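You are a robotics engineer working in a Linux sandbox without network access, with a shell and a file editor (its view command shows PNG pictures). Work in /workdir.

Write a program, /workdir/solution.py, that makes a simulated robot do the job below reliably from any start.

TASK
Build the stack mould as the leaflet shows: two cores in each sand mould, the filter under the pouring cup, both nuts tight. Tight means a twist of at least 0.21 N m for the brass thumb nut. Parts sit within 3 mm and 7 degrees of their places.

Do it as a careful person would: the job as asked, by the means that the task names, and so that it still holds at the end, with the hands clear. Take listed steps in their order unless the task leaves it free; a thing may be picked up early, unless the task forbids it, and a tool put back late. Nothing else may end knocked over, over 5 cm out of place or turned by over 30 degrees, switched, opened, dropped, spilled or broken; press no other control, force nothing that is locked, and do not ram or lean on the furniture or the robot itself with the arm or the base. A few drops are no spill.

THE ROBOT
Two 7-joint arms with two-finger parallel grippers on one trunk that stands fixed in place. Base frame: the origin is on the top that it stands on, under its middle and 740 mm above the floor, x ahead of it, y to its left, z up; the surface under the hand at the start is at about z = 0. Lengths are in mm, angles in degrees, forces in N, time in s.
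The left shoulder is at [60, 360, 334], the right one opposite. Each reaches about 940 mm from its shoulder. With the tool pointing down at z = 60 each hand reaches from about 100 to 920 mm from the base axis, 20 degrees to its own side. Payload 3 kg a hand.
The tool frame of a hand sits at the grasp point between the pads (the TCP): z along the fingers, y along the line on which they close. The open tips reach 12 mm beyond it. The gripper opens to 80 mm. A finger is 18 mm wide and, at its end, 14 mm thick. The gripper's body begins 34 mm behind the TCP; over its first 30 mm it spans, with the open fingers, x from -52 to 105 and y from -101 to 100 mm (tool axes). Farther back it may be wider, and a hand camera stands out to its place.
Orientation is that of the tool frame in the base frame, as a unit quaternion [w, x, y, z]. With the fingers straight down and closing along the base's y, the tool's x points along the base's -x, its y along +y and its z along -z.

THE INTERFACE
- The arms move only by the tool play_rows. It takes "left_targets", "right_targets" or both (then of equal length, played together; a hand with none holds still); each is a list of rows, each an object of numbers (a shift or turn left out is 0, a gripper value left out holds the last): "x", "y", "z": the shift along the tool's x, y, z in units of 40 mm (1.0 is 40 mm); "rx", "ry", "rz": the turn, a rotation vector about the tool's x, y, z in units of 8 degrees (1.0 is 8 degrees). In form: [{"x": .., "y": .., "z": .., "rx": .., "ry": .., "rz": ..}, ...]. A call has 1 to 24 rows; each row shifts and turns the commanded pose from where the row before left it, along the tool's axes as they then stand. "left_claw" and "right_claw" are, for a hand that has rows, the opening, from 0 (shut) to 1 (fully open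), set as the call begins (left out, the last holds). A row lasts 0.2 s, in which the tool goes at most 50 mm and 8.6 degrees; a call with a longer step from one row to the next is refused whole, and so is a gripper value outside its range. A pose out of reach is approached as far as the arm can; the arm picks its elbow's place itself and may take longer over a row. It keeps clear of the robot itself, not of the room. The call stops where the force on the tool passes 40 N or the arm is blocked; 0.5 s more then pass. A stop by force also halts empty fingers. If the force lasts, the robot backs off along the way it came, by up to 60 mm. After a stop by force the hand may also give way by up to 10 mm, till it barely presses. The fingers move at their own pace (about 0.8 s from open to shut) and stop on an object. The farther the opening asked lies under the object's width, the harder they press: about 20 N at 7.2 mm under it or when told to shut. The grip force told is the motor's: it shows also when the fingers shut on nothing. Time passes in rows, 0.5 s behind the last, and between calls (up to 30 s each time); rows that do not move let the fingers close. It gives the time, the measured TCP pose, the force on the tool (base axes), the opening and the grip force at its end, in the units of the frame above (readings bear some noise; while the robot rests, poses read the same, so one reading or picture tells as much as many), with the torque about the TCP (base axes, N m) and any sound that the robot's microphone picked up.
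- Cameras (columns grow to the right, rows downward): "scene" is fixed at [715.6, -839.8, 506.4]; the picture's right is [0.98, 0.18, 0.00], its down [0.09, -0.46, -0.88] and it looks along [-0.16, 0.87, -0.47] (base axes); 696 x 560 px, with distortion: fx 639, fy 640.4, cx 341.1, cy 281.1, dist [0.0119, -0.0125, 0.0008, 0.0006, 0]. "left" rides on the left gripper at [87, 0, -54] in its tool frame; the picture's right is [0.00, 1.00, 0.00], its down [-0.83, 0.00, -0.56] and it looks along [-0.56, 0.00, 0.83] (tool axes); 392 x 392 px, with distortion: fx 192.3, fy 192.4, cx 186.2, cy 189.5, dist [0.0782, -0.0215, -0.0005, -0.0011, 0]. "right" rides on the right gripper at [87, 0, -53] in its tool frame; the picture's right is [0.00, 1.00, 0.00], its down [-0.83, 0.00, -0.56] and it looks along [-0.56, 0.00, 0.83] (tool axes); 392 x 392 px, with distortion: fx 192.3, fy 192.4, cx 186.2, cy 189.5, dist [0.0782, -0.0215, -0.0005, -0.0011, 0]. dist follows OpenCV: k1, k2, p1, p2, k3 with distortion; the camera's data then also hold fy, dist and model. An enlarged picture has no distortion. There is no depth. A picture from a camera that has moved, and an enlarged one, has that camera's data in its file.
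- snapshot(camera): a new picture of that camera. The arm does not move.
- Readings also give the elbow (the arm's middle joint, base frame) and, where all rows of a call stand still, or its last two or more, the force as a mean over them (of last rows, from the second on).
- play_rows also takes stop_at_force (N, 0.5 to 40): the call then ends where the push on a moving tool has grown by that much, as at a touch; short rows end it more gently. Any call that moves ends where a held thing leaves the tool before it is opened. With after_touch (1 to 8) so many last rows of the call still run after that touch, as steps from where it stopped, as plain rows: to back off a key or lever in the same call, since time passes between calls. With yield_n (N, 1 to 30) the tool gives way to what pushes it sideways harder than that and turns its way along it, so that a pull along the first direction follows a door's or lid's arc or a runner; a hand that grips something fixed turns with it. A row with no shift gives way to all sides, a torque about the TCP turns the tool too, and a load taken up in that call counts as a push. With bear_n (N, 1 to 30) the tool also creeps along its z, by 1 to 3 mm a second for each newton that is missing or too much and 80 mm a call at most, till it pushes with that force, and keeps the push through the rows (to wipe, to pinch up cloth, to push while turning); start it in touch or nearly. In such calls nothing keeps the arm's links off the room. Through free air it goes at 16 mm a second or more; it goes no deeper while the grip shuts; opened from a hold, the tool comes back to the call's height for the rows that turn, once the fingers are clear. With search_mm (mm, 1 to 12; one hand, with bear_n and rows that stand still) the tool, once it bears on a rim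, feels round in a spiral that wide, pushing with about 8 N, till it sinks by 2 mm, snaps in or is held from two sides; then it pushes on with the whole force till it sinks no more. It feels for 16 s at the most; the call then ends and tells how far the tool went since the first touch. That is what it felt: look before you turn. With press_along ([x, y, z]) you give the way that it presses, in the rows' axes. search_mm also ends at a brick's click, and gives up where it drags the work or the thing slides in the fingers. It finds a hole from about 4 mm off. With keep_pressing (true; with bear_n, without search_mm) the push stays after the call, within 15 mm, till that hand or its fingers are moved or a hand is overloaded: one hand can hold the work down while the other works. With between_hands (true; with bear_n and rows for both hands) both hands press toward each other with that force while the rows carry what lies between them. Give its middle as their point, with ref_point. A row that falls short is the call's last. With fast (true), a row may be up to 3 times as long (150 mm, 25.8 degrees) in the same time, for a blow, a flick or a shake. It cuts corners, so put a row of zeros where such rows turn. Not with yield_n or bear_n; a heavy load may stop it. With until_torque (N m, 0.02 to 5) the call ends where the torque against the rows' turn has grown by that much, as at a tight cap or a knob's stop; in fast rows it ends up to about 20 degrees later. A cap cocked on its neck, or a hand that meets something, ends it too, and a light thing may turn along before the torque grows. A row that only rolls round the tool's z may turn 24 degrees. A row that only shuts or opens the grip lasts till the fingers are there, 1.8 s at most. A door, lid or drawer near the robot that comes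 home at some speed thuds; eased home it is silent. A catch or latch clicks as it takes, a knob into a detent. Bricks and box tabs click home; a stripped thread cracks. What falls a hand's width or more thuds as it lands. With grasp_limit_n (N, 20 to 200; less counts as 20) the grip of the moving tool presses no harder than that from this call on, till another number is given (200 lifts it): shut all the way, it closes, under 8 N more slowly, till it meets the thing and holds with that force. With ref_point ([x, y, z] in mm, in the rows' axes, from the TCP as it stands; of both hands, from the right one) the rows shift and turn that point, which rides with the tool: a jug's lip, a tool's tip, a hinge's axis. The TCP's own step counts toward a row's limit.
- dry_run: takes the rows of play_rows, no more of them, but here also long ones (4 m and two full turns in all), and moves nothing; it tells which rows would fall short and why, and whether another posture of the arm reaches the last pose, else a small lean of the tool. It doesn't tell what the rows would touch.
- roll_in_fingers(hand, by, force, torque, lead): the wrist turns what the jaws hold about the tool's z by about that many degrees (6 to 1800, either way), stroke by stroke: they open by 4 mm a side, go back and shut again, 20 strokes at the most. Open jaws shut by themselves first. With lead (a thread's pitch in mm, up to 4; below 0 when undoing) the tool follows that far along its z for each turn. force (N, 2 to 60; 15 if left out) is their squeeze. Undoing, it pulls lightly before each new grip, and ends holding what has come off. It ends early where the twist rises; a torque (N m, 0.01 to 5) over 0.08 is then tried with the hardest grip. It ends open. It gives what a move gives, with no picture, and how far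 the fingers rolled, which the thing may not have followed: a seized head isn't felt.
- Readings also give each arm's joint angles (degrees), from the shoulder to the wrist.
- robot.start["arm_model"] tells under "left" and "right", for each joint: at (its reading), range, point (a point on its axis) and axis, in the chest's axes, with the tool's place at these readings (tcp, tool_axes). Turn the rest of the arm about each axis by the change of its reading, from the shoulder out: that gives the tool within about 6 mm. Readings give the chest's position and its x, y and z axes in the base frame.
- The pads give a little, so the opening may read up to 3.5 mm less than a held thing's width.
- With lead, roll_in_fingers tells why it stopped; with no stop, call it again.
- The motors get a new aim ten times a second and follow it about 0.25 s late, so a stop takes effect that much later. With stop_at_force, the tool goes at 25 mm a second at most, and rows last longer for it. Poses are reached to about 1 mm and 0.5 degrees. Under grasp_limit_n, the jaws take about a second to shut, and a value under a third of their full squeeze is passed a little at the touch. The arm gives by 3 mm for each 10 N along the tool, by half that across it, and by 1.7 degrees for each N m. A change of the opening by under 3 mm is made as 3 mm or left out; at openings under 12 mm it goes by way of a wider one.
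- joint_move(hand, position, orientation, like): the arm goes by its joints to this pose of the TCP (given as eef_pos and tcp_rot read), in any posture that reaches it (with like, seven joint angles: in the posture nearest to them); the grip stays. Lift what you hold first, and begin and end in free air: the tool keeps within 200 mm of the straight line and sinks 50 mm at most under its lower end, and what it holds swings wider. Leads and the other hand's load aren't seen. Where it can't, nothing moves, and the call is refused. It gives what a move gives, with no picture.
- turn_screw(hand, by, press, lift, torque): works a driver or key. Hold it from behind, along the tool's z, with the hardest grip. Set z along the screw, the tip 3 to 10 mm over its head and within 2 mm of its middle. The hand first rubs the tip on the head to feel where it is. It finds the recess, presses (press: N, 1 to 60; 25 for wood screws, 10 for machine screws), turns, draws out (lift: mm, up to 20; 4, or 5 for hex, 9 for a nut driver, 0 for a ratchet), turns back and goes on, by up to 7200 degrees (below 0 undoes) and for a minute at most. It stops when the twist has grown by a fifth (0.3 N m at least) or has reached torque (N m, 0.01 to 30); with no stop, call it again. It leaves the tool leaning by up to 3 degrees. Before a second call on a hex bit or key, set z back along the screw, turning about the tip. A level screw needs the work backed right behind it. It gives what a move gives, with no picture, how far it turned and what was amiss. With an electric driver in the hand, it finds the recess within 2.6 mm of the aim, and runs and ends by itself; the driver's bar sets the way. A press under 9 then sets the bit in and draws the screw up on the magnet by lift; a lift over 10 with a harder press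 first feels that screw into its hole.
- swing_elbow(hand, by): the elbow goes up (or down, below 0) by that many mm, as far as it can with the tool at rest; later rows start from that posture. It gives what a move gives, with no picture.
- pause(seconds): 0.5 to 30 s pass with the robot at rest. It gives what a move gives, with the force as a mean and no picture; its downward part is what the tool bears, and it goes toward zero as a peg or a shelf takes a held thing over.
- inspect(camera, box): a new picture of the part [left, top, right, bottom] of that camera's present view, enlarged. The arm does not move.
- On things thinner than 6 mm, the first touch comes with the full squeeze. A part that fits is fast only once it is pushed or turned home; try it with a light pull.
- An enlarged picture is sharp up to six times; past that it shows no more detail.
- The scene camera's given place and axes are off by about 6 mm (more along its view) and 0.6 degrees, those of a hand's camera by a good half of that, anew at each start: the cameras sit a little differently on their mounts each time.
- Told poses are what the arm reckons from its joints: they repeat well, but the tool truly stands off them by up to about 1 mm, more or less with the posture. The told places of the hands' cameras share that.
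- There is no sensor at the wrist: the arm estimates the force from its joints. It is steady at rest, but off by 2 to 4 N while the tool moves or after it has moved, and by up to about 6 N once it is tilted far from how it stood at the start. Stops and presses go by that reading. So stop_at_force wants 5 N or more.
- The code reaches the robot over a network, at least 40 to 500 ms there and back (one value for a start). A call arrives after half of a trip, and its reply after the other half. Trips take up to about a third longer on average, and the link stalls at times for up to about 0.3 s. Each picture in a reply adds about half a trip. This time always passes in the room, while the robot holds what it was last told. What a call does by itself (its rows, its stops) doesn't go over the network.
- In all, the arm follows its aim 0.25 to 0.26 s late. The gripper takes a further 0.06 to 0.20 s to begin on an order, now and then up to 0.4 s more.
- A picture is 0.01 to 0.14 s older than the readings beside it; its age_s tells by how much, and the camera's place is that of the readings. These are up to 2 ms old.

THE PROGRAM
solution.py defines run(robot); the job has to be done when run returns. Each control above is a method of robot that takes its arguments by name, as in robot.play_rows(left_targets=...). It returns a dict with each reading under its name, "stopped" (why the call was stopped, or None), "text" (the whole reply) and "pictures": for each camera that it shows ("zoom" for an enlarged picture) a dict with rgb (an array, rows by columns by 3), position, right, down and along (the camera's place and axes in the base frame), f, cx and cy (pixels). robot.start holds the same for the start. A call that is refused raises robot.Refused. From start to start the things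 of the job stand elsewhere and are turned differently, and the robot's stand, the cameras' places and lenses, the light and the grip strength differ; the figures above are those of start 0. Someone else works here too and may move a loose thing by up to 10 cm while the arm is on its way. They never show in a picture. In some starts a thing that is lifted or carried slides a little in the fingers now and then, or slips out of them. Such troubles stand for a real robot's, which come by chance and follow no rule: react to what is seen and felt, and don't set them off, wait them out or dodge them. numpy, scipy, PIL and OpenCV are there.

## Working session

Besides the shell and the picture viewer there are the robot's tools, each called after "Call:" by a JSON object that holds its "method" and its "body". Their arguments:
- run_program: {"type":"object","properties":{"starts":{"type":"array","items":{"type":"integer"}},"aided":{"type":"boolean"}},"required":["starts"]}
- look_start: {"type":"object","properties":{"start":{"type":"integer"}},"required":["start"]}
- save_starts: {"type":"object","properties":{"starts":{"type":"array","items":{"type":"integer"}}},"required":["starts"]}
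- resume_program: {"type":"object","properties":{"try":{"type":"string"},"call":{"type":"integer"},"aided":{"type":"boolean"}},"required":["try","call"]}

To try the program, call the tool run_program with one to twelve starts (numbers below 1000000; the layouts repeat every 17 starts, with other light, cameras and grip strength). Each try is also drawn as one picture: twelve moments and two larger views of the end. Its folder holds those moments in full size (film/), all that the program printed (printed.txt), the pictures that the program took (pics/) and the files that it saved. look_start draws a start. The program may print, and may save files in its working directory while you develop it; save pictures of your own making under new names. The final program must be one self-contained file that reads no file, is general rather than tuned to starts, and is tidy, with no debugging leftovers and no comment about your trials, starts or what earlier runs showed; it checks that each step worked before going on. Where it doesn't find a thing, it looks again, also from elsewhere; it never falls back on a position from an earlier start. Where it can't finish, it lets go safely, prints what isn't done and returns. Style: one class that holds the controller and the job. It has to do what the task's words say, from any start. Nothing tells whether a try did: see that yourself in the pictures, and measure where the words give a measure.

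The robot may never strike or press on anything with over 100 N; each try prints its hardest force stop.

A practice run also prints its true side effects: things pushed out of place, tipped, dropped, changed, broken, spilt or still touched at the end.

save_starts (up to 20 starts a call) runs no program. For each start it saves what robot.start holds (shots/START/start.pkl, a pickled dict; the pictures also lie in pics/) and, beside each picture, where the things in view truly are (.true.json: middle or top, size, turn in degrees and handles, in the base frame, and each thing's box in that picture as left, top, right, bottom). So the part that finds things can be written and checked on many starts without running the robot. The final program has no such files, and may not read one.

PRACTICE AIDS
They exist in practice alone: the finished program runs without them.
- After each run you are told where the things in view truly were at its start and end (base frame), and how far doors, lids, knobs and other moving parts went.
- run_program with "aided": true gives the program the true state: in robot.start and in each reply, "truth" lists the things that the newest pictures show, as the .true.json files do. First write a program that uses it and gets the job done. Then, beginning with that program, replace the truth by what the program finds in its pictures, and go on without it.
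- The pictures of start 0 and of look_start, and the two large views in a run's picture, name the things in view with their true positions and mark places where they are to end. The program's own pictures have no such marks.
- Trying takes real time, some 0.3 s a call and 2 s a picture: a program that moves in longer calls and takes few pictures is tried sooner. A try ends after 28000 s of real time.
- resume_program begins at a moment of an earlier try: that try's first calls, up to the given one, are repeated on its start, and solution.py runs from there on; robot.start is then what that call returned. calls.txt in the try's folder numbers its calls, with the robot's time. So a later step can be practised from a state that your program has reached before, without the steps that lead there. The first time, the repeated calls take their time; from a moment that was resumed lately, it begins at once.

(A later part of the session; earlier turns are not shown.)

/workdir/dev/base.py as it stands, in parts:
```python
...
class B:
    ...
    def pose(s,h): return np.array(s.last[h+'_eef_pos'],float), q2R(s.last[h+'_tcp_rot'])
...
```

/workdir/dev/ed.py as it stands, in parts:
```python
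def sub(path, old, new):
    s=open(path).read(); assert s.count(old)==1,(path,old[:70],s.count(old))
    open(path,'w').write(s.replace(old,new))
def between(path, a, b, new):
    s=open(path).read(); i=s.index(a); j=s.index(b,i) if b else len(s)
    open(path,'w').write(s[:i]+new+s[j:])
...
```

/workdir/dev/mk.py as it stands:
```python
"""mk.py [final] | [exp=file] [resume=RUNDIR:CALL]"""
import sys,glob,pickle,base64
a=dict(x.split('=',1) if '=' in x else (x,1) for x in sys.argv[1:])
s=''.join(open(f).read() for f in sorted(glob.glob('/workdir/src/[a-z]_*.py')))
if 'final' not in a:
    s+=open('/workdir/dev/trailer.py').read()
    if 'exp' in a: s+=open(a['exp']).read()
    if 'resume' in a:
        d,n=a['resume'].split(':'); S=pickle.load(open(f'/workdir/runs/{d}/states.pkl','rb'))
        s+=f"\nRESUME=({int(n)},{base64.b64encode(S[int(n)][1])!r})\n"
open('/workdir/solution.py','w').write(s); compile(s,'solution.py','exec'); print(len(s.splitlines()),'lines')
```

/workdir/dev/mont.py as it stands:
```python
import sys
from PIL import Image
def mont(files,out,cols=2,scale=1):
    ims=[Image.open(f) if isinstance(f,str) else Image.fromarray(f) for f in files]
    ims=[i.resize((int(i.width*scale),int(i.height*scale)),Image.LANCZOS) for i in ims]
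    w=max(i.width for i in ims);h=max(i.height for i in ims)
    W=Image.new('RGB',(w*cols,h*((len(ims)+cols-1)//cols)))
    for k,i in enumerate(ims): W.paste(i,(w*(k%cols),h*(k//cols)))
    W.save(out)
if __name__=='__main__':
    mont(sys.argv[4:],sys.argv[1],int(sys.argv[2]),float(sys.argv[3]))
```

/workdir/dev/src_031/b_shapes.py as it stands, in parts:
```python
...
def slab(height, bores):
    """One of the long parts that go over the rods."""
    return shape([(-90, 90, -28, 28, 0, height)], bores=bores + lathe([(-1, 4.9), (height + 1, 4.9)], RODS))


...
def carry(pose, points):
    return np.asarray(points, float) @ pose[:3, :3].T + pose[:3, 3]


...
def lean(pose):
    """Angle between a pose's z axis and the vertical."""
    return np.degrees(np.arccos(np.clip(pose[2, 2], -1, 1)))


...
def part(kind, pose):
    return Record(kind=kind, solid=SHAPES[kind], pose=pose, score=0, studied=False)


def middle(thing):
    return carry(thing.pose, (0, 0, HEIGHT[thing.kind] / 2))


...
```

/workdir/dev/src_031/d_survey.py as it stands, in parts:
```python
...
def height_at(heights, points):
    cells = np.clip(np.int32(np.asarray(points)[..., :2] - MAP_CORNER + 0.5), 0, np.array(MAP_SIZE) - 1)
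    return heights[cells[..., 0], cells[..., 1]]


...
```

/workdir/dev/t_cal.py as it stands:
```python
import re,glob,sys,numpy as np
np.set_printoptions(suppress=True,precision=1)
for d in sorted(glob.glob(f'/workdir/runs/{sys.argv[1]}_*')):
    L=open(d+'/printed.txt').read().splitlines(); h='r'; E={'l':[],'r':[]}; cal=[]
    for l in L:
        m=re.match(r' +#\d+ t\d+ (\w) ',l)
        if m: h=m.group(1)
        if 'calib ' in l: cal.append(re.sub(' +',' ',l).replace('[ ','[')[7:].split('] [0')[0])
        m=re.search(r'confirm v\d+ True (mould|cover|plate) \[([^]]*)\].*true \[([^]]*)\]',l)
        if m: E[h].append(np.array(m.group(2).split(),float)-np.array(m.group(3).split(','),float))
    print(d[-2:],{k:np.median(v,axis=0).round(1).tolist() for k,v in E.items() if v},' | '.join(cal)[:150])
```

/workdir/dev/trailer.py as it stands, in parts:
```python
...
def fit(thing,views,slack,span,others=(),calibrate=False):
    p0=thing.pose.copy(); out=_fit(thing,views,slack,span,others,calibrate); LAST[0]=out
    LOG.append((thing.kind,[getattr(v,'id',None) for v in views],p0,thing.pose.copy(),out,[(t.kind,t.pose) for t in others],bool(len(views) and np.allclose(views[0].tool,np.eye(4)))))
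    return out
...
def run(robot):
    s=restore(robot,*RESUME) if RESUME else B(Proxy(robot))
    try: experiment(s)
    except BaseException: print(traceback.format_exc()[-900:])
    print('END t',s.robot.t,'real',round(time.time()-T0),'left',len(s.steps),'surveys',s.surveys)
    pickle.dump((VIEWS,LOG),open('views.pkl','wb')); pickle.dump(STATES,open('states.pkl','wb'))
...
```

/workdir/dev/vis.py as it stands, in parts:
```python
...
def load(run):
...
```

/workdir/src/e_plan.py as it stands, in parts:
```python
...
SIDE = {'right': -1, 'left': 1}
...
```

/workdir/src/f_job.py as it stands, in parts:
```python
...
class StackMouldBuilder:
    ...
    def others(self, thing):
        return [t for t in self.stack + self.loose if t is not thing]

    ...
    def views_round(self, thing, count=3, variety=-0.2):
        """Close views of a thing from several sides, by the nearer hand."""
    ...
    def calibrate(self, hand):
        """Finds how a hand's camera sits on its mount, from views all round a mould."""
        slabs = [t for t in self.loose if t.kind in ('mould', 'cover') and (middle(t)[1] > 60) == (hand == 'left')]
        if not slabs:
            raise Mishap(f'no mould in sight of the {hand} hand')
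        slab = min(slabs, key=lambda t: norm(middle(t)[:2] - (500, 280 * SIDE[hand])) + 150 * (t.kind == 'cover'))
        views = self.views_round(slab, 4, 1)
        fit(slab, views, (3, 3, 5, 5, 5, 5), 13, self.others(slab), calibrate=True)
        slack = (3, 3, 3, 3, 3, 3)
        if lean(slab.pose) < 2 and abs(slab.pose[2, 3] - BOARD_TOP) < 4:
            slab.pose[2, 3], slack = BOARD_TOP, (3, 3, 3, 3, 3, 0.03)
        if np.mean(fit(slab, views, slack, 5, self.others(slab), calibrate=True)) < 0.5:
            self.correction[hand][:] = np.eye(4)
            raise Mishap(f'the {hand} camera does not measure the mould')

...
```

```bash
cd /workdir && python dev/t_cal.py 031 && head -40 runs/031_start52/printed.txt | cut -c1-220
```

```text
51 {'l': [-0.4, 0.3, 0.0], 'r': [-0.2, 0.6, 0.2]} left [0.16 0.25 -3.43 | right [-0.86 -0.55 8.25
52 {'l': [-0.2, -0.4, 0.2], 'r': [1.1, 0.1, 5.0]} left [-1.15 0.22 -2.16] [-0.33 0.18 -0.22 | right [-4.89 -0.48 1.57
53 {'l': [-0.7, -0.4, 0.1], 'r': [0.3, 0.2, 1.0]} left [-0.87 0.09 1.36] [-0.08 -0.07 0.5  | right [-2.94 -0.78 6.52
56 {} right [-0.11 -1.51 -5.14] [-0.2 0.17 -0.21
59 {'l': [0.1, -0.2, 0.0], 'r': [0.2, -0.0, 0.1]} left [1.09 3.14 -2.47] [-0.09 0.09 0.05 | left [0.93 2.96 -2.69] [-0.2 0.23 0.14 | right [-3.98 1.03 -1.61
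60 {'l': [-0.1, 0.1, 0.0]} left [1.36 -5.25 -2.94] [-0.04 -0.02 -0.17 | right [5.46 1.56 -2.48
61 {'l': [0.8, 0.1, 0.0], 'r': [0.4, 0.8, 0.0]} left [-0.74 1.57 0.3 ] [-0.26 -0.02 0.52 | right [0.95 -1.05 -1.28
62 {'l': [-0.1, -0.1, -0.4], 'r': [-0.1, -0.7, -0.7]} left [0.75 -0.65 1.03 | right [-0.9 -2.66 -0.42
64 {'l': [0.6, -0.4, 0.0]} left [2.54 -0.58 -0.82] [-0.03 0. 0.17 | right [-1.47 -1.32 -3.47] [-0.17 0.39 -0.04
65 {} left [0.86 3.54 -3.65] [-0.13 -0.09 -0.  | right [-0.92 -3.43 3.35
66 {'l': [0.1, -0.4, -0.1], 'r': [-0.1, -1.5, 0.9]} left [-1. 0.64 -2.94 | right [2.44 0.79 0.2 
67 {'l': [-0.5, 0.2, 0.3], 'r': [-0.1, 0.1, 0.1]} left [0.02 1.49 -4. ] [-0.1 0.08 0.06 | right [2.58 0.23 0.47
      #1 t1 r n1 [ 498.8 -198.7  344. ] e[ 0.   0.  -0.1] r0.0 F[ 0. -0. -0.] M[0.01 0.01 0.  ] w80.0 g0.0 q[ 11 -14   8  18] sag1  
      #2 t2 r n1 [ 498.8 -198.7  344. ] e[0. 0. 0.] r0.0 F[ 0.  0. -0.] M[-0.02  0.01  0.01] w80.0 g0.0 q[ 11 -14   8  18] sag1  
      #3 t4 r n8 [ 293.5 -229.9  440.5] e[-0.2  0.1 -0.4] r0.2 F[-0. -2. -0.] M[ 0.19 -0.06 -0.09] w80.0 g0.0 q[ 15 -42   6  19] sag1  
      #10 t9 r n10 [ 603.8 -169.9  440.3] e[ 0.1  0.1 -0.6] r0.2 F[-1. -2. -0.] M[ 0.09 -0.03 -0.11] w80.0 g0.1 q[12 16  6 18] sag1  
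      #17 t15 r n12 [ 399.6 -470.1  330. ] e[-0.4 -0.1  0. ] r0.2 F[-0. -0. -1.] M[ 0.1   0.   -0.04] w80.0 g0.0 q[ -4 -35 -13 -11] sag3  
      #18 t17 l n6 [484.3 329.7 440.7] e[0.2 0.  0.2] r0.3 F[ 2.  0. -1.] M[ 0.02  0.3  -0.02] w80.0 g0.1 q[ -5 -12   8   2] sag1  
      #25 t22 l n7 [694.7 289.6 440.2] e[ 0.6 -0.1 -0.3] r0.3 F[ 3.  2. -2.] M[-0.33  0.52 -0.02] w80.0 g0.0 q[ 0 35 10  8] sag2  
      #36 t41 l n24 [649.1 222.1 130.2] e[-0.2  1.1 -0.5] r0.2 F[ 2. -0. -2.] M[0.07 0.21 0.06] w80.0 g0.0 q[ -19   29   32 -147] sag11  
      #38 t46 l n18 [594.2  67.7  92. ] e[-0.1  0.9 -0.8] r0.3 F[ 2.  1. -0.] M[-0.14  0.06  0.14] w80.0 g0.0 q[ 33  43   8 -36] sag3  
      #40 t49 l n9 [640.  284.6 130.8] e[0.5 0.9 0.1] r0.3 F[ 3.  2. -1.] M[-0.23  0.33 -0.02] w80.0 g0.0 q[ -1  24   9 -43] sag2  
      #42 t53 l n17 [638.6 159.5 130.4] e[ 0.  -0.5 -0.3] r0.3 F[ 2.  0. -1.] M[-0.06  0.27  0.08] w80.0 g0.1 q[22 27 -4 72] sag1  
   calib left [-1.15  0.22 -2.16] [-0.33  0.18 -0.22] [0.79 0.71 0.75 0.73]
      #44 t58 l n17 [400.  469.8 330.5] e[ 0.  -0.2  0.5] r0.2 F[ 3.  0. -1.] M[ 0.    0.26 -0.06] w80.0 g0.2 q[  5 -36 -21  -6] sag8  
      dry_run right hand would fall short: row 2, 3 (row 2: the arm would meet the robot's body; short by 120.0 mm and 52.0 degrees; no clear posture reaches the last pose from here; it does with the tool turned by [9.0,
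      #50 t64 r n15 [243.4 -45.7 136.9] e[-0.5 -0.   0.5] r0.3 F[-1. -2. -1.] M[ 0.31 -0.11  0.02] w80.0 g0.1 q[25 -9 37 64] sag2  
      #52 t67 r n11 [ 308.1 -171.6  137.1] e[-0.3  0.1  0.7] r0.4 F[-0. -1. -0.] M[0.03 0.08 0.04] w80.0 g0.0 q[ 23 -15  17 -22] sag1  
      #54 t70 r n11 [337.4 -50.5 136.6] e[0.1 0.1 0.2] r0.3 F[-0.  0.  0.] M[ 0.   -0.05 -0.03] w80.0 g0.0 q[ 31   0  18 -78] sag0  
      #56 t74 r n12 [198.4 -21.8 137.1] e[0.3 0.3 0.7] r0.2 F[ 0. -1.  0.] M[ 0.22 -0.15 -0.1 ] w80.0 g0.0 q[  49   -9   20 -147] sag1  
   calib right [-4.89 -0.48  1.57] [ 0.07 -0.13 -0.36] [0.74 0.74 0.72 0.68]
      #61 t105 r n16 [614.9  21.9  84.1] e[ 0.  -1.2 -0.6] r0.1 F[ 0. -1.  1.] M[ 0.11 -0.05 -0.16] w80.0 g0.1 q[  31   39    4 -165] sag0  
      #64 t114 r n36 [545.    6.3  84.3] e[ 0.1 -0.6 -0.4] r0.3 F[-0. -0. -0.] M[ 0.18 -0.18  0.02] w80.0 g0.0 q[ 70  38 -35  48] sag19  
      #66 t120 r n21 [594.6  30.7  85.3] e[ 0.7 -0.3  0.6] r0.4 F[ 1. -2.  1.] M[0.15 0.07 0.01] w80.0 g0.0 q[ 53  42 -19 -53] sag6  
   study v34 True filter [584.6  55.2  12. ] yaw 10.6 lean 8.9 s0.61 -> filter [584.7  53.2  14.6] yaw 0.2 lean 3.5 s0.68 | true [585.0, 53.0, 9.0] 63.0 0
      #71 t127 r n19 [ 243.  -207.5  103.2] e[-0.7  0.4 -0.5] r0.4 F[ 1. -2.  2.] M[0.29 0.07 0.03] w80.0 g0.1 q[ 70 -11 -27  -9] sag2  
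      #73 t130 r n10 [ 333.9 -265.    55.3] e[-1.  -0.1 -0.3] r0.3 F[-1. -2.  1.] M[ 0.08 -0.28  0.  ] w80.0 g0.1 q[ 57  22 -31 -14] sag7  
      #75 t133 r n9 [ 308.  -354.3   55.3] e[ 0.1 -0.3 -0.3] r0.2 F[-1. -3.  1.] M[ 0.42 -0.2  -0.18] w80.0 g0.1 q[ 44  20 -40 -11] sag10  
   study v37 True core [ 211.4 -277.5   20.7] yaw -46.1 lean 91.3 s0.58 -> core [ 210.8 -276.1    9.4] yaw -46.4 lean 91.7 s0.52 | true [210.0, -278.0, 8.0] 134.0 90
      #77 t139 r n10 [ 399.5 -469.7  330.1] e[-0.5  0.3  0.1] r0.4 F[-0. -1.  0.] M[ 0.15 -0.08 -0.01] w80.0 g0.0 q[ 28 -46 -41   8] sag42  
    swing_elbow 42 t 141.0 [399.5, -469.6, 329.9] elbow [-60.9, -388.1, 635.9] q [  2 -36 -18 152 -12  64  -8] None None None 
      #82 t146 l n17 [806.5 189.3  95.7] e[ 0.3 -0.6  0.2] r0.3 F[ 2.  2. -1.] M[-0.14  0.3  -0.08] w80.0 g0.0 q[17 61 -9 28] sag3  
      #85 t153 l n26 [827.5 235.1  95.5] e[0.4 0.2 0. ] r0.1 F[ 1.  0. -1.] M[-0.08  0.05  0.1 ] w80.0 g0.0 q[  -5   58   21 -159] sag9  
      #87 t157 l n6 [827.7  88.   96.1] e[0.6 1.1 0.6] r0.1 F[ 2. -0. -1.] M[-0.14  0.2  -0.01] w80.0 g0.0 q[  11   71   21 -152] sag6  
   study v40 True nut [834.6 161.5  23.1] yaw -16.3 lean 21.6 s0.50 -> nut [833.6 160.   18.9] yaw 8.0 lean 0.7 s0.76 
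      #89 t165 l n24 [398.7 470.8 327.7] e[-1.3  0.8 -2.3] r0.4 F[ 3.  2. -2.] M[-0.12  0.36  0.09] w80.0 g0.0 q[-18 -34   0 -18] sag1  
      #93 t168 r n9 [ 397.4 -351.7   89.2] e[ 0.3  0.2 -0.4] r0.2 F[-0. -1.  0.] M[0.17 0.03 0.07] w80.0 g0.1 q[ 15   0 -14 -11] sag0  
      #95 t171 r n10 [ 489.  -219.4   52.3] e[ 0.2 -0.1  0.4] r0.2 F[-0. -1.  0.] M[0.23 0.   0.08] w80.0 g0.0 q[21 37 -4  0] sag1  
      #97 t174 r n9 [ 392.8 -259.2   89.5] e[ 0.2 -0.1 -0.1] r0.2 F[-0. -1.  1.] M[ 0.25 -0.04 -0.11] w80.0 g0.1 q[24  1 -7 33] sag1  
   study v43 False core [ 393.  -299.3   16.9] yaw -0.2 lean 3.0 s0.50 -> core [ 393.  -299.1   16.8] yaw 0.2 lean 1.6 s0.47 | true [392.0, -299.0, 12.0] 110.0 0
      #102 t179 r n4 [ 358.9 -334.9  119.2] e[ 0.2 -0.   0.1] r0.1 F[ 1. -2. -0.] M[ 0.11 -0.08 -0.04] w80.0 g0.0 q[ 15 -13 -13  28] sag1  
      #104 t182 r n9 [ 278.6 -443.8   47.3] e[0.7 0.1 0.3] r0.4 F[-0. -2. -2.] M[ 0.33 -0.01  0.01] w80.0 g0.2 q[  1  17 -31  -2] sag5  
```

```bash
cd /workdir && cat dev/par.sh dev/t_plan.py dev/ed.py; nproc; free -g; ls runs | tail -30
```

```text
export OMP_NUM_THREADS=1
(python $1 17 18 19 20 21 22 23 24 25 > /tmp/a.txt 2>&1 & python $1 26 27 28 29 30 31 32 33 > /tmp/b.txt 2>&1; wait); cat /tmp/a.txt /tmp/b.txt
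exec(open('/workdir/dev/vis.py').read())
STEP={'mould':(0,17),'core':(37,31),'cover':(0,129),'filter':(0,147),'plate':(0,153),'collar':(75,161),'nut':(75,173),'cup':(0,153)}
def info(h,p): return f"{p[:3,3].round()} tw {yaw_of(h,p)[1]:.0f} tilt {np.degrees(np.arcsin(p[2,0])):.0f} roll {np.degrees(np.arcsin(p[2,1])):.0f}"
def layout(s):
    S,past,bench,F=pickle.load(open(f'/tmp/sv{s}.pkl','rb'))
    bench=bench_heights(S,past,[f for f in F if f.kind in LONG and f.score>0.4])
    want=dict(base=1,mould=4,cover=1,plate=1,core=8,filter=1,collar=2,nut=2,cup=1)
    for f in F:
        if f.kind in ('core','filter') and middle(f)[0]>750 and middle(f)[1]>0: f.kind='collar'; f.solid=SHAPES['collar']; f.pose=frame((*middle(f)[:2],10))
    F=[f for k,n in want.items() for f in sorted([f for f in F if f.kind==k and (height_at(widened(bench)[-1],middle(f))<50)],key=lambda f:-f.score)[:n]]
    for f in F:
        if f.kind=='core':
            t=min([t for t in truth(s) if t['name']=='white core'],key=lambda t:norm(middle(f)-t['centre']))
            if norm(middle(f)-t['centre'])<20: f.pose=frame(t['centre'])@spin(t['yaw']-90)@pitch(t['tilt'])@frame((0,0,-12))
    return past,bench,F
if __name__=='__main__':
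  for s in map(int,sys.argv[1:]):
    s%=17
    past,bench,F=layout(s); base=F[0]; print('==',s); t0=time.time()
    done=[base]; left=F[1:]
    for n,step in enumerate(leaflet()):
      goal=base.pose@frame((step.x,0,step.z))
      for k in range(3):
        things=sorted((t for t in left if t.kind==step.kind),key=lambda t:norm(middle(t)-goal[:3,3])); P=[]
        for staging in (0,1):
            for t in things:
                room=widened(draw_heights(bench,done+[f for f in left if f is not t]))
                if not staging: P=[p for h in SIDE for p in direct_plans(h,t,goal,room,widened(draw_heights(bench,left)) if t.kind=='mould' else room,[])]
                else: P=[p for h in SIDE for p in (sliding_plans(h,t,room,[]) if t.kind in LONG else staging_plans(h,t,room,past,[]))]
                if P: break
            if P: break
        if not P:
            print(' ',n+1,'NONE',step.kind,[desc(t) for t in things]); left=[f for f in left if not things or f is not things[0]]; break
        p=min(P,key=lambda p:p.cost)
        if p.cost>6.5 or not p.final: print(f'  {n+1} {t.kind} lean {lean(t.pose):.0f} {p.hand[0]} {"" if p.final else "STAGE"} c{p.cost:.1f}',info(p.hand,p.pick),'->',info(p.hand,p.place))
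        if p.final: left=[f for f in left if f is not t]; break
        t.pose=p.place@inv(p.pick)@p.pose
        if lean(t.pose)<60: t.pose=frame((*middle(t)[:2],height_at(bench,middle(t))))
      done.append(part(step.kind,goal))
def sub(path, old, new):
    s=open(path).read(); assert s.count(old)==1,(path,old[:70],s.count(old))
    open(path,'w').write(s.replace(old,new))
def between(path, a, b, new):
    s=open(path).read(); i=s.index(a); j=s.index(b,i) if b else len(s)
    open(path,'w').write(s[:i]+new+s[j:])
B,C,D,P,F=['/workdir/src/'+n for n in ('b_shapes.py','c_vision.py','d_survey.py','e_plan.py','f_job.py')]
2
               total        used        free      shared  buff/cache   available
Mem:               3           0           3           0           0           3
Swap:              0           0           0
018_start37
019_start37
020_start37
021_start37
022_start37
023_start37
024_start37
025_start37
026_start37
027_start37
028_start37
029_start37
030_start38
030_start40
030_start41
031_start51
031_start52
031_start53
031_start56
031_start59
031_start60
031_start61
031_start62
031_start64
031_start65
031_start66
031_start67
032_start59
033_start59
034_start59
```

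```bash
cd /workdir && cat dev/vis.py | head -40; cat dev/show.py | head -40
```

```text
import sys,glob,pickle,json,time
sys.path.insert(0,'/workdir/dev')
from mont import mont
for f in sorted(glob.glob('/workdir/src/[a-z]_*.py')): exec(compile(open(f).read(),f,'exec'))
def q2R(q): return Rotation.from_quat([q[1],q[2],q[3],q[0]]).as_matrix()
def mkview(e,h=None,corr=None):
    p=e['pic'];l=e['last']
    if h is None: h=min(('left','right'),key=lambda h:np.linalg.norm(np.array(l[h+'_eef_pos'])-p['position']))
    tool=frame(l[h+'_eef_pos'],q2R(l[h+'_tcp_rot']))
    told=frame(p['position'],np.c_[p['right'],p['down'],p['along']])
    return Record(hand=h,rgb=p['rgb'],image=cv2.GaussianBlur(np.float32(p['rgb']),(0,0),0.9),tool=tool,mount=np.linalg.inv(tool)@told,correction=np.eye(4) if corr is None else corr[h],f=p['f'],centre=np.array([p['cx'],p['cy']]),
        gripper=Record(solid=hand_shape(l[h+'_grip_width']),pose=tool),screens=[],tag=e['tag'])
def thing(kind,pose): return part(kind,pose)
def draw(view,things,scale=2,others=()):
    im=cv2.resize(view.rgb,None,fx=scale,fy=scale,interpolation=cv2.INTER_CUBIC)
    for t in things:
        e=find_edges(t,view,others,1.)
        if e is None: continue
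        s=(e.strength*np.exp(-0.5*(e.where/np.maximum(0.2*e.scale,0.7)[:,None])**2)).sum(1)
        for u,k in zip(e.pixels,s): cv2.circle(im,tuple(np.int32(((u+0.5)*scale-0.5)*16)),16,(0,255,0) if k>0.4 else (255,0,0),-1,cv2.LINE_AA,4)
    return im
def desc(t):
    return f"{t.kind} {middle(t).round(2)} yaw {heading(t.pose[:3,0]):.2f} lean {lean(t.pose):.2f}"
def survey(s): return pickle.load(open(glob.glob(f'/workdir/runs/01[23]_start{s}')[0]+'/log.pkl','rb'))
KIND={'mould stack base':'base','sand mould':'mould','white core':'core','brown cover mould':'cover','foam filter':'filter','blue clamp plate':'plate','spacer collar':'collar'}
def truth(s):
    T={}
    for c in ['scene','left','right']:
        for t in json.load(open(f'/workdir/shots/{s%17}/pics/000_{c}.true.json'))['things']: T[tuple(t['centre'])]=t
    return list(T.values())
PAL=np.array([(0,0,0),(40,130,100),(120,85,60),(110,110,130),(255,255,255),(230,210,120),(150,40,50),(60,90,230),(200,160,0),(255,100,0),(0,0,90)],np.uint8)
def stations(s):
    L=survey(s)
    S=[[mkview(e,st[:-1]) for e in L if e['tag'].startswith(st+'_')] for st in ('right0','right1','left0','left1')]
    T=[t for t in truth(s) if KIND.get(t['name']) in ('mould','cover','plate') and t['tilt']==0]
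    for A in (S[:2],S[2:]):
        c=colour_cast(A[0]+A[1]); corr=np.eye(4)
        for v in A[0]+A[1]: v.labels=label(v,c); v.labels*=1-silhouette(v.gripper,v); v.correction=corr
        for t in sorted(T,key=lambda t:np.linalg.norm(camera_of(A[0][0])[:2,3]+[100,0]-t['centre'][:2]))[:1]:
            m=part(KIND[t['name']],frame(np.array(t['centre'])-[0,0,t['size'][2]/2])@spin(t['yaw']))
"""show.py RUN ids... : last fit(s) drawn on each view"""
exec(open('/workdir/dev/vis.py').read())
view,L,V=load(sys.argv[1]); ims=[]
for i in sys.argv[2:]:
    raw=i.endswith('r'); i=int(i.rstrip('r')); v=view(i); last={}
    for l in L:
        if i in l[1]: last[(l[0],l[6])]=l
    T=[(part(k,(v.tool if it else np.eye(4))@l[3]),[part(*o) for o in l[5]],it) for (k,it),l in last.items()] if not raw else []
    im=cv2.resize(v.rgb,None,fx=1.25,fy=1.25,interpolation=cv2.INTER_CUBIC)
    for t,oth,it in T:
        w=view(i)
        if it: w.screens=[]
        e=find_edges(t,w,oth,1.)
        if e is None: continue
        s=(e.strength*np.exp(-0.5*(e.where/np.maximum(0.26*e.scale,0.7)[:,None])**2)).sum(1)
        for u,k in zip(e.pixels,s): cv2.circle(im,tuple(np.int32(((u+0.5)*1.25-0.5)*16)),16,(0,255,0) if k>0.4 else (255,0,0),-1,cv2.LINE_AA,4)
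    cv2.putText(im,str(i),(5,22),0,0.7,(255,255,0),2); ims.append(im)
mont(ims,'/tmp/m.png',min(4,len(ims)),1)
```

```bash
cd /workdir && sed -n 40,80p dev/vis.py; cat > dev/t_cal2.py <<'EOF'
exec(open('/workdir/dev/vis.py').read())
np.set_printoptions(suppress=True,precision=1)
for d in sorted(glob.glob('/workdir/runs/031_*')):
    view,L,V=load(d.split('/')[-1])
    cal=[l for l in L if len(l[1])>=3 and l[1][0] is not None and l[1][0]>=24 and l[1][0]<36 and l[0] in ('mould','cover')]
    for l in cal[:4]:
        T=[t for t in V[l[1][0]]['truth'] if l[0] in t['name']]
        m=carry(l[3],(0,0,14))
        t=min(T,key=lambda t:norm(m-t['centre'])) if T else None
        print(d[-2:],l[0],l[1],V[l[1][0]]['hand'],'from z',l[2][2,3].round(1),'to',m,'lean',lean(l[3]).round(1),l[4].round(2),t and (t['centre'],t['tilt']))
EOF
python dev/t_cal2.py
```

```text
            m=part(KIND[t['name']],frame(np.array(t['centre'])-[0,0,t['size'][2]/2])@spin(t['yaw']))
            fit(m,showing(m,A[0]+A[1]),(0,0,0.3,0.3,0.3,0),9,calibrate=True)
    return S
def load(run):
    V,L=pickle.load(open(glob.glob(f'/workdir/runs/{run}*')[0]+'/views.pkl','rb'))
    def view(i,corr=None,intool=False):
        d=V[i]; rgb=cv2.imdecode(d['png'],1)
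        v=Record(rgb=rgb,image=cv2.GaussianBlur(np.float32(rgb),(0,0),0.9),f=d['f'],tool=d['tool'],centre=d['centre'],mount=d['mount'],correction=d['correction'].copy() if corr is None else corr,
            gripper=Record(solid=hand_shape(d['width']),pose=d['tool']),screens=[part(d['held'][0],d['tool']@d['held'][1])] if d['held'] else [],id=i,truth=d['truth'],hand=d['hand'])
        if d['cast'] is not None: v.labels=label(v,d['cast'])
        if intool: v.tool=np.eye(4); v.screens=[]; v.gripper=Record(solid=v.gripper.solid,pose=np.eye(4))
        return v
    return view,L,V
51 mould [24, 25, 26, 27] left from z 8.2 to [464.5 232.   24. ] lean 0.2 [0.7 0.7 0.8 0.8] ([465.0, 232.0, 24.0], 0)
51 mould [24, 25, 26, 27] left from z 10.0 to [464.5 232.   24. ] lean 0.2 [0.7 0.7 0.7 0.8] ([465.0, 232.0, 24.0], 0)
51 mould [28, 29, 30, 31] right from z 18.5 to [ 464.7 -239.8   24.5] lean 0.2 [0.8 0.8 0.8 0.8] ([465.0, -240.0, 24.0], 0)
51 mould [28, 29, 30, 31] right from z 10.0 to [ 464.7 -240.    24. ] lean 0.2 [0.8 0.8 0.8 0.8] ([465.0, -240.0, 24.0], 0)
52 mould [24, 25, 26, 27] left from z 8.9 to [598.6 223.8  24.2] lean 0.2 [0.8 0.7 0.7 0.7] ([599.0, 224.0, 24.0], 0)
52 mould [24, 25, 26, 27] left from z 10.0 to [598.6 223.9  24. ] lean 0.2 [0.8 0.7 0.8 0.7] ([599.0, 224.0, 24.0], 0)
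52 mould [28, 29, 30, 31] right from z 14.5 to [ 265.3 -109.4   29.3] lean 0.4 [0.7 0.7 0.7 0.7] ([265.0, -110.0, 24.0], 0)
52 mould [28, 29, 30, 31] right from z 15.3 to [ 265.3 -109.4   29.1] lean 0.3 [0.7 0.7 0.7 0.7] ([265.0, -110.0, 24.0], 0)
53 mould [24, 25, 26, 27] left from z 11.0 to [464.4 281.4  24.3] lean 0.1 [0.7 0.7 0.7 0.8] ([465.0, 282.0, 24.0], 0)
53 mould [24, 25, 26, 27] left from z 10.0 to [464.4 281.4  24. ] lean 0.1 [0.7 0.7 0.7 0.8] ([465.0, 282.0, 24.0], 0)
53 mould [28, 29, 30, 31] right from z 16.7 to [ 429.4 -332.7   23.9] lean 6.1 [0.8 0.8 0.7 0.8] ([429.0, -333.0, 23.0], 6)
53 mould [28, 29, 30, 31] right from z 10.0 to [ 429.4 -332.7   23.9] lean 6.1 [0.8 0.8 0.7 0.8] ([429.0, -333.0, 23.0], 6)
56 cover [34, 48, 28, 26, 33] left from z 10.0 to [647.8 299.1  24. ] lean 0.0 [0.6 0.2 0.6 0.5 0.2] ([648.0, 293.0, 22.0], 0)
56 cover [34, 48, 28, 26, 33] left from z 10.0 to [648.5 299.   20.7] lean 0.9 [0.7 0.1 0.8 0.8 0.8] ([648.0, 293.0, 22.0], 0)
56 cover [34, 48, 28, 26, 33] left from z 10.0 to [647.8 299.   24. ] lean 0.0 [0.6 0.2 0.5 0.5 0.3] ([648.0, 293.0, 22.0], 0)
56 cover [34, 48, 28, 26, 33] left from z 10.0 to [648.5 299.   20.9] lean 1.1 [0.7 0.1 0.7 0.8 0.8] ([648.0, 293.0, 22.0], 0)
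59 mould [24, 25, 26, 27] left from z 6.8 to [490.9 275.8  24. ] lean 0.1 [0.8 0.8 0.8 0.8] ([491.0, 276.0, 24.0], 0)
59 mould [24, 25, 26, 27] left from z 10.0 to [490.9 275.9  24. ] lean 0.0 [0.8 0.8 0.8 0.8] ([491.0, 276.0, 24.0], 0)
59 mould [28, 29, 30, 31] right from z 7.0 to [ 471.7 -355.2   19. ] lean 4.9 [0.8 0.8 0.  0.1] ([472.0, -354.0, 22.0], 5)
59 mould [28, 29, 30, 31] right from z 5.1 to [ 471.7 -355.5   18.7] lean 4.9 [0.8 0.8 0.  0.1] ([472.0, -354.0, 22.0], 5)
60 mould [24, 25, 26, 27] left from z 7.7 to [598.8 224.3  24.2] lean 0.2 [0.8 0.8 0.7 0.7] ([599.0, 224.0, 24.0], 0)
60 mould [24, 25, 26, 27] left from z 10.0 to [598.9 224.3  24. ] lean 0.2 [0.8 0.8 0.7 0.7] ([599.0, 224.0, 24.0], 0)
60 mould [28, 29, 30, 31] right from z 6.7 to [326.5 -47.   23.8] lean 0.0 [0.8 0.8 0.8 0.8] ([327.0, -47.0, 24.0], 0)
60 mould [28, 29, 30, 31] right from z 10.0 to [326.5 -47.   24. ] lean 0.0 [0.8 0.7 0.8 0.8] ([327.0, -47.0, 24.0], 0)
61 mould [24, 25, 26, 27] left from z 10.1 to [465.6 282.   25.2] lean 0.1 [0.8 0.8 0.7 0.8] ([465.0, 282.0, 24.0], 0)
61 mould [24, 25, 26, 27] left from z 10.0 to [465.5 282.3  24. ] lean 0.1 [0.8 0.7 0.7 0.7] ([465.0, 282.0, 24.0], 0)
61 mould [28, 29, 30, 31] right from z 7.3 to [ 467.5 -333.5   22.7] lean 6.0 [0.8 0.7 0.8 0.8] ([467.0, -334.0, 23.0], 6)
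61 mould [28, 29, 30, 31] right from z 8.8 to [ 467.5 -333.5   22.7] lean 6.0 [0.8 0.8 0.8 0.8] ([467.0, -334.0, 23.0], 6)
62 mould [24, 25, 26, 27] left from z 9.3 to [464.6 331.8  25.5] lean 0.2 [0.7 0.8 0.8 0.8] ([465.0, 332.0, 24.0], 0)
62 mould [24, 25, 26, 27] left from z 10.0 to [464.6 332.2  24. ] lean 0.2 [0.7 0.7 0.7 0.8] ([465.0, 332.0, 24.0], 0)
62 mould [28, 29, 30, 31] right from z 7.7 to [ 435.5 -279.3   23.3] lean 5.9 [0.8 0.8 0.8 0.8] ([436.0, -279.0, 24.0], 6)
62 mould [28, 29, 30, 31] right from z 9.4 to [ 435.5 -279.3   23.4] lean 5.9 [0.8 0.8 0.8 0.8] ([436.0, -279.0, 24.0], 6)
64 mould [24, 25, 26, 27] left from z 8.7 to [673.4 283.2  24.3] lean 0.2 [0.8 0.8 0.7 0.8] ([673.0, 284.0, 24.0], 0)
64 mould [24, 25, 26, 27] left from z 10.0 to [673.4 283.2  24. ] lean 0.2 [0.8 0.8 0.7 0.8] ([673.0, 284.0, 24.0], 0)
64 mould [28, 29, 30, 31] right from z 5.2 to [ 256.7 -174.7   23.2] lean 5.4 [0.8 0.8 0.8 0.8] ([257.0, -174.0, 23.0], 5)
64 mould [28, 29, 30, 31] right from z 9.3 to [ 256.7 -174.7   23.3] lean 5.4 [0.8 0.8 0.8 0.8] ([257.0, -174.0, 23.0], 5)
65 mould [24, 25, 26, 27] left from z 6.6 to [589.5 231.8  25. ] lean 0.2 [0.7 0.8 0.8 0.8] ([590.0, 231.0, 24.0], 0)
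65 mould [24, 25, 26, 27] left from z 10.0 to [589.6 232.   24. ] lean 0.1 [0.7 0.7 0.8 0.8] ([590.0, 231.0, 24.0], 0)
65 mould [28, 29, 30, 31] right from z 11.5 to [ 265.2 -109.1   26.1] lean 0.2 [0.8 0.7 0.8 0.7] ([265.0, -110.0, 24.0], 0)
65 mould [28, 29, 30, 31] right from z 10.0 to [ 265.2 -109.1   24. ] lean 0.2 [0.8 0.7 0.8 0.7] ([265.0, -110.0, 24.0], 0)
66 mould [24, 25, 26, 27] left from z 9.0 to [465.1 281.1  25.2] lean 0.2 [0.7 0.7 0.8 0.8] ([465.0, 282.0, 24.0], 0)
66 mould [24, 25, 26, 27] left from z 10.0 to [465.1 281.3  24. ] lean 0.2 [0.7 0.6 0.8 0.8] ([465.0, 282.0, 24.0], 0)
66 mould [28, 29, 30, 31] right from z 9.7 to [ 403.  -328.8   24.2] lean 10.8 [0.8 0.8 0.8 0.8] ([403.0, -328.0, 24.0], 11)
66 mould [28, 29, 30, 31] right from z 10.5 to [ 403.  -328.8   24.2] lean 10.8 [0.8 0.8 0.8 0.8] ([403.0, -328.0, 24.0], 11)
67 mould [24, 25, 26, 27] left from z 9.3 to [442.8 270.3  23.2] lean 0.4 [0.7 0.8 0.7 0.8] ([443.0, 270.0, 24.0], 0)
67 mould [24, 25, 26, 27] left from z 10.0 to [442.9 270.5  24. ] lean 0.4 [0.7 0.7 0.7 0.8] ([443.0, 270.0, 24.0], 0)
67 mould [28, 29, 30, 31] right from z 8.4 to [ 450.9 -291.7   24.7] lean 0.2 [0.8 0.8 0.8 0.8] ([451.0, -292.0, 24.0], 0)
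67 mould [28, 29, 30, 31] right from z 10.0 to [ 451.  -291.9   24. ] lean 0.2 [0.8 0.8 0.8 0.8] ([451.0, -292.0, 24.0], 0)
```

```bash
cd /workdir && cat > /tmp/e.py <<'EOF'
exec(open('dev/ed.py').read())
between(F,"        slab = min(slabs, key=lambda t: norm(middle(t)[:2] - (500","        if np.mean(fit(slab, views, slack, 5","""        slab = min(slabs, key=lambda t: norm(middle(t)[:2] - (500, 280 * SIDE[hand])) + 150 * (t.kind == 'cover') + 30 * lean(t.pose))
        views = self.views_round(slab, 4, 1)
        fit(slab, views, (3, 3, 5, 5, 5, 5), 13, self.others(slab), calibrate=True)
        slack, level = (3, 3, 3, 3, 3, 3), height_at(self.bench, middle(slab))
        if lean(slab.pose) < 2 and abs(slab.pose[2, 3] - level) < 8:
            slab.pose[2, 3], slack = level, (3, 3, 3, 3, 3, 0.03)
""")
sub(F,"if np.mean(fit(slab, views, slack, 5, self.others(slab), calibrate=True)) < 0.5:","if len(views) < 3 or fit(slab, views, slack, 9, self.others(slab), calibrate=True).min() < 0.45:")
EOF
python /tmp/e.py && python dev/mk.py && cat > dev/t_cal3.py <<'EOF'
exec(open('/workdir/dev/vis.py').read())
np.set_printoptions(suppress=True,precision=2)
for d in sorted(glob.glob('/workdir/runs/031_*')):
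    view,L,V=load(d.split('/')[-1])
    cal=[l for l in L if len(l[1])==4 and l[1][0] in (24,28) and l[0] in ('mould','cover')]
    for l in cal[0:4:2]:
        corr=np.eye(4); views=[view(i,corr) for i in l[1]]; slab=part(l[0],l[2]); oth=[part(*o) for o in l[5]]
        fit(slab, views, (3, 3, 5, 5, 5, 5), 13, oth, calibrate=True)
        slack, level = (3, 3, 3, 3, 3, 3), 10
        if lean(slab.pose) < 2 and abs(slab.pose[2, 3] - level) < 8:
            slab.pose[2, 3], slack = level, (3, 3, 3, 3, 3, 0.03)
        s=fit(slab, views, slack, 9, oth, calibrate=True)
        print(d[-2:],V[l[1][0]]['hand'],middle(slab),lean(l[2]).round(1),lean(slab.pose).round(1),s,corr[:3,3],np.degrees(Rotation.from_matrix(corr[:3,:3]).as_rotvec()))
EOF
python dev/t_cal3.py
```

```text
1707 lines
51 left [464.53 232.03  24.  ] 1.9 0.2 [0.73 0.67 0.74 0.76] [ 0.16  0.24 -3.43] [ 0.01 -0.34 -0.28]
51 right [ 464.72 -239.96   24.01] 4.2 0.2 [0.82 0.79 0.8  0.81] [-0.86 -0.56  8.25] [0.02 0.23 0.35]
52 left [598.65 223.85  24.  ] 1.0 0.2 [0.79 0.71 0.75 0.73] [-1.16  0.22 -2.16] [-0.33  0.18 -0.22]
52 right [ 265.31 -109.41   24.  ] 9.6 0.3 [0.75 0.74 0.72 0.68] [-5.36 -0.48  6.63] [ 0.08 -0.13 -0.38]
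53 left [464.36 281.44  24.01] 0.4 0.1 [0.71 0.65 0.73 0.75] [-0.87  0.09  1.36] [-0.08 -0.07  0.49]
53 right [ 429.39 -332.66   23.86] 5.9 6.1 [0.76 0.81 0.73 0.79] [-2.94 -0.78  6.52] [0.02 0.33 0.29]
59 left [490.87 275.87  24.  ] 2.2 0.0 [0.77 0.75 0.77 0.8 ] [ 1.09  3.14 -2.47] [-0.09  0.09  0.05]
59 right [ 471.66 -355.55   19.46] 5.0 5.0 [0.8  0.8  0.03 0.07] [-5.18 -0.57  0.04] [ 0.3   0.64 -1.1 ]
60 left [598.87 224.31  24.  ] 1.8 0.2 [0.77 0.78 0.72 0.72] [ 1.36 -5.25 -2.94] [-0.05 -0.02 -0.17]
60 right [326.52 -47.    24.  ] 1.2 0.0 [0.79 0.74 0.79 0.77] [ 5.46  1.56 -2.48] [ 0.7  -0.19 -0.43]
61 left [465.52 282.32  24.02] 0.2 0.2 [0.77 0.73 0.7  0.74] [-0.74  1.57  0.3 ] [-0.26 -0.02  0.52]
61 right [ 467.51 -333.47   22.68] 5.6 6.0 [0.76 0.75 0.76 0.77] [ 0.95 -1.05 -1.28] [0.05 0.01 0.  ]
62 left [464.61 332.19  24.02] 2.3 0.2 [0.67 0.68 0.74 0.75] [ 0.76 -0.65  1.03] [ 0.21  0.04 -0.54]
62 right [ 435.51 -279.33   23.36] 6.1 5.9 [0.77 0.79 0.82 0.79] [-0.9  -2.66 -0.42] [ 0.14 -0.15  0.33]
64 left [673.36 283.16  24.01] 0.1 0.2 [0.83 0.78 0.72 0.75] [ 2.55 -0.59 -0.82] [-0.03 -0.    0.16]
64 right [ 256.71 -174.69   23.27] 5.1 5.4 [0.81 0.81 0.79 0.81] [-1.47 -1.32 -3.47] [-0.17  0.39 -0.04]
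65 left [589.6  231.96  24.01] 1.5 0.1 [0.73 0.73 0.75 0.78] [ 0.86  3.55 -3.66] [-0.13 -0.09 -0.  ]
65 right [ 265.21 -109.13   24.  ] 0.8 0.2 [0.79 0.72 0.77 0.72] [-0.92 -3.43  3.35] [ 0.1   0.48 -0.15]
66 left [465.14 281.31  24.01] 2.7 0.2 [0.7  0.63 0.8  0.75] [-1.    0.64 -2.94] [ 0.11 -0.52 -0.4 ]
66 right [ 403.05 -328.8    24.18] 10.8 10.8 [0.78 0.78 0.84 0.78] [2.44 0.79 0.21] [ 0.17 -0.24 -0.42]
67 left [442.86 270.54  23.99] 3.6 0.4 [0.71 0.72 0.68 0.75] [ 0.02  1.48 -3.99] [-0.1   0.08  0.06]
67 right [ 450.98 -291.86   24.01] 0.6 0.2 [0.81 0.79 0.75 0.8 ] [2.58 0.23 0.47] [ 0.25 -0.16  0.14]
```

```bash
cd /workdir && ls /tmp/sv*.pkl | wc -l && time sh dev/par.sh dev/t_plan.py | cut -c1-200 | grep -v "NONE core \[\]\|NONE filter \[\]\|20 NONE nut"
```

```text
17
== 0
  4 mould lean 4 r  c7.3 [ 473. -150.   40.] tw 108 tilt -0 roll 8 -> [474.  38.  75.] tw -10 tilt 0 roll 12
  12 core lean 90 r STAGE c6.1 [ 709. -166.   16.] tw 120 tilt -22 roll 0 -> [ 643. -338.   31.] tw -17 tilt 54 roll 0
  17 collar lean 40 l STAGE c6.4 [587. 461.  24.] tw -48 tilt 32 roll -6 -> [401. 299.  32.] tw 55 tilt 44 roll 0
== 1
  9 core lean 0 r  c7.1 [ 270. -318.   30.] tw -47 tilt 36 roll 0 -> [395. 103. 117.] tw -130 tilt 36 roll -0
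  10 mould lean 1 l  c10.6 [ 131. -157.   36.] tw -65 tilt -0 roll -13 -> [411.  82. 130.] tw 29 tilt -0 roll -12
  11 core lean 90 r STAGE c5.9 [ 501. -214.   16.] tw 73 tilt -26 roll 0 -> [ 363. -218.   31.] tw -40 tilt 50 roll 0
  12 core lean 90 r STAGE c8.7 [ 215. -273.   16.] tw -30 tilt 42 roll 0 -> [ 363. -222.   32.] tw 80 tilt -34 roll -0
  19 nut lean 0 l STAGE c2.5 [865. 236.  26.] tw -102 tilt 24 roll 0 -> [642. 340.  26.] tw 47 tilt 24 roll -0
== 2
  4 mould lean 0 r  c8.2 [ 457. -104.   40.] tw -78 tilt -0 roll 12 -> [451.  84.  74.] tw 15 tilt 0 roll 12
  9 core lean 90 r STAGE c7.4 [698. -58.  19.] tw 107 tilt -22 roll 0 -> [ 645. -183.   31.] tw -92 tilt 54 roll -0
  11 core lean 90 r STAGE c6.8 [ 695. -115.   19.] tw -64 tilt -22 roll 6 -> [ 525. -137.   31.] tw -41 tilt 54 roll 0
== 3
== 4
  12 core lean 90 r STAGE c6.7 [ 700. -206.   18.] tw 119 tilt -26 roll 6 -> [ 645. -222.   32.] tw -88 tilt 50 roll 0
  19 nut lean 37 l STAGE c5.2 [638. 512.  26.] tw -57 tilt 27 roll 1 -> [441. 380.  31.] tw 42 tilt 44 roll 0
== 5
  9 core lean 0 r  c12.3 [ 207. -280.   30.] tw -59 tilt 36 roll 0 -> [459.  71. 117.] tw -52 tilt 36 roll -0
  10 mould lean 2 l  c6.6 [ 199. -157.   36.] tw 75 tilt 2 roll 12 -> [479.  50. 130.] tw 44 tilt -0 roll 12
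  12 core lean 90 r STAGE c6.1 [ 414. -313.   16.] tw 75 tilt -26 roll 0 -> [ 403. -218.   31.] tw -37 tilt 50 roll -0
  17 collar lean 45 l STAGE c5.6 [812. 337.  23.] tw -103 tilt 28 roll 9 -> [676. 184.  27.] tw 31 tilt -16 roll -0
  19 nut lean 0 l STAGE c2.1 [860. 227.  26.] tw 72 tilt -16 roll 0 -> [719. 221.  26.] tw 27 tilt -16 roll 0
== 6
  12 core lean 90 l STAGE c7.7 [663. -82.  18.] tw -10 tilt -26 roll -6 -> [642. 215.  32.] tw -1 tilt 50 roll 0
== 7
== 8
  12 core lean 90 r STAGE c6.3 [ 720. -280.   16.] tw 128 tilt -22 roll 0 -> [ 643. -262.   31.] tw -85 tilt 54 roll 0
  18 nut lean 12 l STAGE c1.8 [644. 403.  28.] tw -55 tilt -8 roll 1 -> [598. 260.  26.] tw 56 tilt -20 roll 0
  19 nut lean 40 l STAGE c6.5 [648. 511.  25.] tw -52 tilt 24 roll -3 -> [442. 380.  32.] tw 42 tilt 44 roll -0
== 9
  6 core lean 0 r  c9.4 [ 272. -276.   40.] tw -90 tilt 36 roll 0 -> [431. 141.  89.] tw -44 tilt 36 roll -0
  9 core lean 0 r  c7.8 [ 255. -329.   30.] tw -64 tilt 36 roll 0 -> [432. 139. 117.] tw -98 tilt 36 roll -0
  10 mould lean 1 l  c6.9 [ 195. -168.   38.] tw 75 tilt 1 roll 11 -> [455. 126. 130.] tw 52 tilt -0 roll 12
  11 core lean 90 r STAGE c5.6 [ 402. -316.   16.] tw 95 tilt -26 roll 0 -> [405. -97.  30.] tw -52 tilt 56 roll -0
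  12 core lean 90 r STAGE c9.4 [ 179. -249.   16.] tw -42 tilt 42 roll -0 -> [ 403. -100.   32.] tw 98 tilt -34 roll -0
  17 collar lean 0 l STAGE c7.9 [791. 364.  21.] tw -87 tilt 36 roll 0 -> [636. 300.  32.] tw 51 tilt 28 roll -0
  19 nut lean 0 l STAGE c3.3 [888. 214.  26.] tw -101 tilt 28 roll -0 -> [640. 340.  27.] tw 47 tilt 20 roll 0
== 10
  1 mould lean 1 l  c8.0 [457. 283.  38.] tw 56 tilt 0 roll -13 -> [437. 102.  47.] tw -10 tilt 0 roll -12
  12 core lean 90 r STAGE c6.2 [ 720. -255.   16.] tw 125 tilt -22 roll 0 -> [ 643. -262.   31.] tw -85 tilt 54 roll 0
  19 nut lean 0 l STAGE c2.5 [661. 499.  26.] tw -22 tilt 28 roll -0 -> [480. 380.  27.] tw 42 tilt 20 roll 0
== 11
  5 core lean 0 r  c6.9 [ 508. -200.   39.] tw -22 tilt 14 roll 0 -> [535. 203.  88.] tw 39 tilt 14 roll 0
  7 mould lean 3 l  c8.9 [ 473. -138.   39.] tw -85 tilt -0 roll 9 -> [491. 203. 103.] tw 61 tilt 0 roll 12
  10 mould lean 6 r  c7.4 [ 437. -289.   39.] tw 28 tilt -6 roll 12 -> [507. 205. 130.] tw 79 tilt -0 roll 12
  11 core lean 90 r STAGE c7.3 [627.  17.  16.] tw 13 tilt -22 roll 0 -> [440. -57.  31.] tw 6 tilt 54 roll 0
  19 nut lean 0 l STAGE c2.5 [643. 547.  26.] tw -27 tilt 28 roll -0 -> [520. 380.  27.] tw 43 tilt 20 roll 0
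== 12
== 13
  11 core lean 90 r STAGE c6.3 [ 572. -139.   16.] tw -113 tilt 46 roll -0 -> [ 517. -102.   33.] tw -44 tilt -30 roll -0
  19 nut lean 0 l STAGE c8.9 [936. 275.  26.] tw -117 tilt 40 roll 0 -> [601. 420.  18.] tw 39 tilt 32 roll -0
== 14
  8 core lean 0 r  c6.7 [ 283. -259.   40.] tw -101 tilt 36 roll 0 -> [518. -10. 117.] tw 3 tilt 36 roll -0
  10 mould lean 1 l  c6.9 [ 195. -168.   37.] tw 75 tilt 1 roll 12 -> [501.  29. 130.] tw 11 tilt -0 roll 12
  19 nut lean 0 l STAGE c2.7 [864. 260.  26.] tw 82 tilt -20 roll -0 -> [680. 300.  27.] tw 51 tilt -12 roll -0
== 15
  4 mould lean 0 r  c7.9 [ 420. -185.   39.] tw -65 tilt -0 roll 12 -> [526.  44.  74.] tw -74 tilt -0 roll 12
  12 core lean 90 r STAGE c6.9 [700. -80.  19.] tw -71 tilt -22 roll 6 -> [ 525. -217.   31.] tw -32 tilt 54 roll -0
  17 collar lean 43 l STAGE c8.0 [474. 511.  23.] tw -61 tilt 29 roll -8 -> [521. 379.  32.] tw 43 tilt 44 roll 0
== 16
  11 core lean 90 r STAGE c7.6 [ 584. -349.   19.] tw 46 tilt -22 roll 0 -> [ 645. -303.   31.] tw -81 tilt 54 roll 0
  12 core lean 90 r STAGE c5.8 [ 627. -369.   16.] tw 60 tilt -26 roll 0 -> [ 523. -420.   21.] tw -38 tilt 50 roll -0
real	3m2.801s
user	5m41.691s
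sys	0m1.678s
```

```bash
cd /workdir && sed -i "s/print('END t',/print(' '*2600+'END t',/" dev/trailer.py && python dev/mk.py && rm -rf dev/src_035 && cp -r src dev/src_035
```

```text
1707 lines
```

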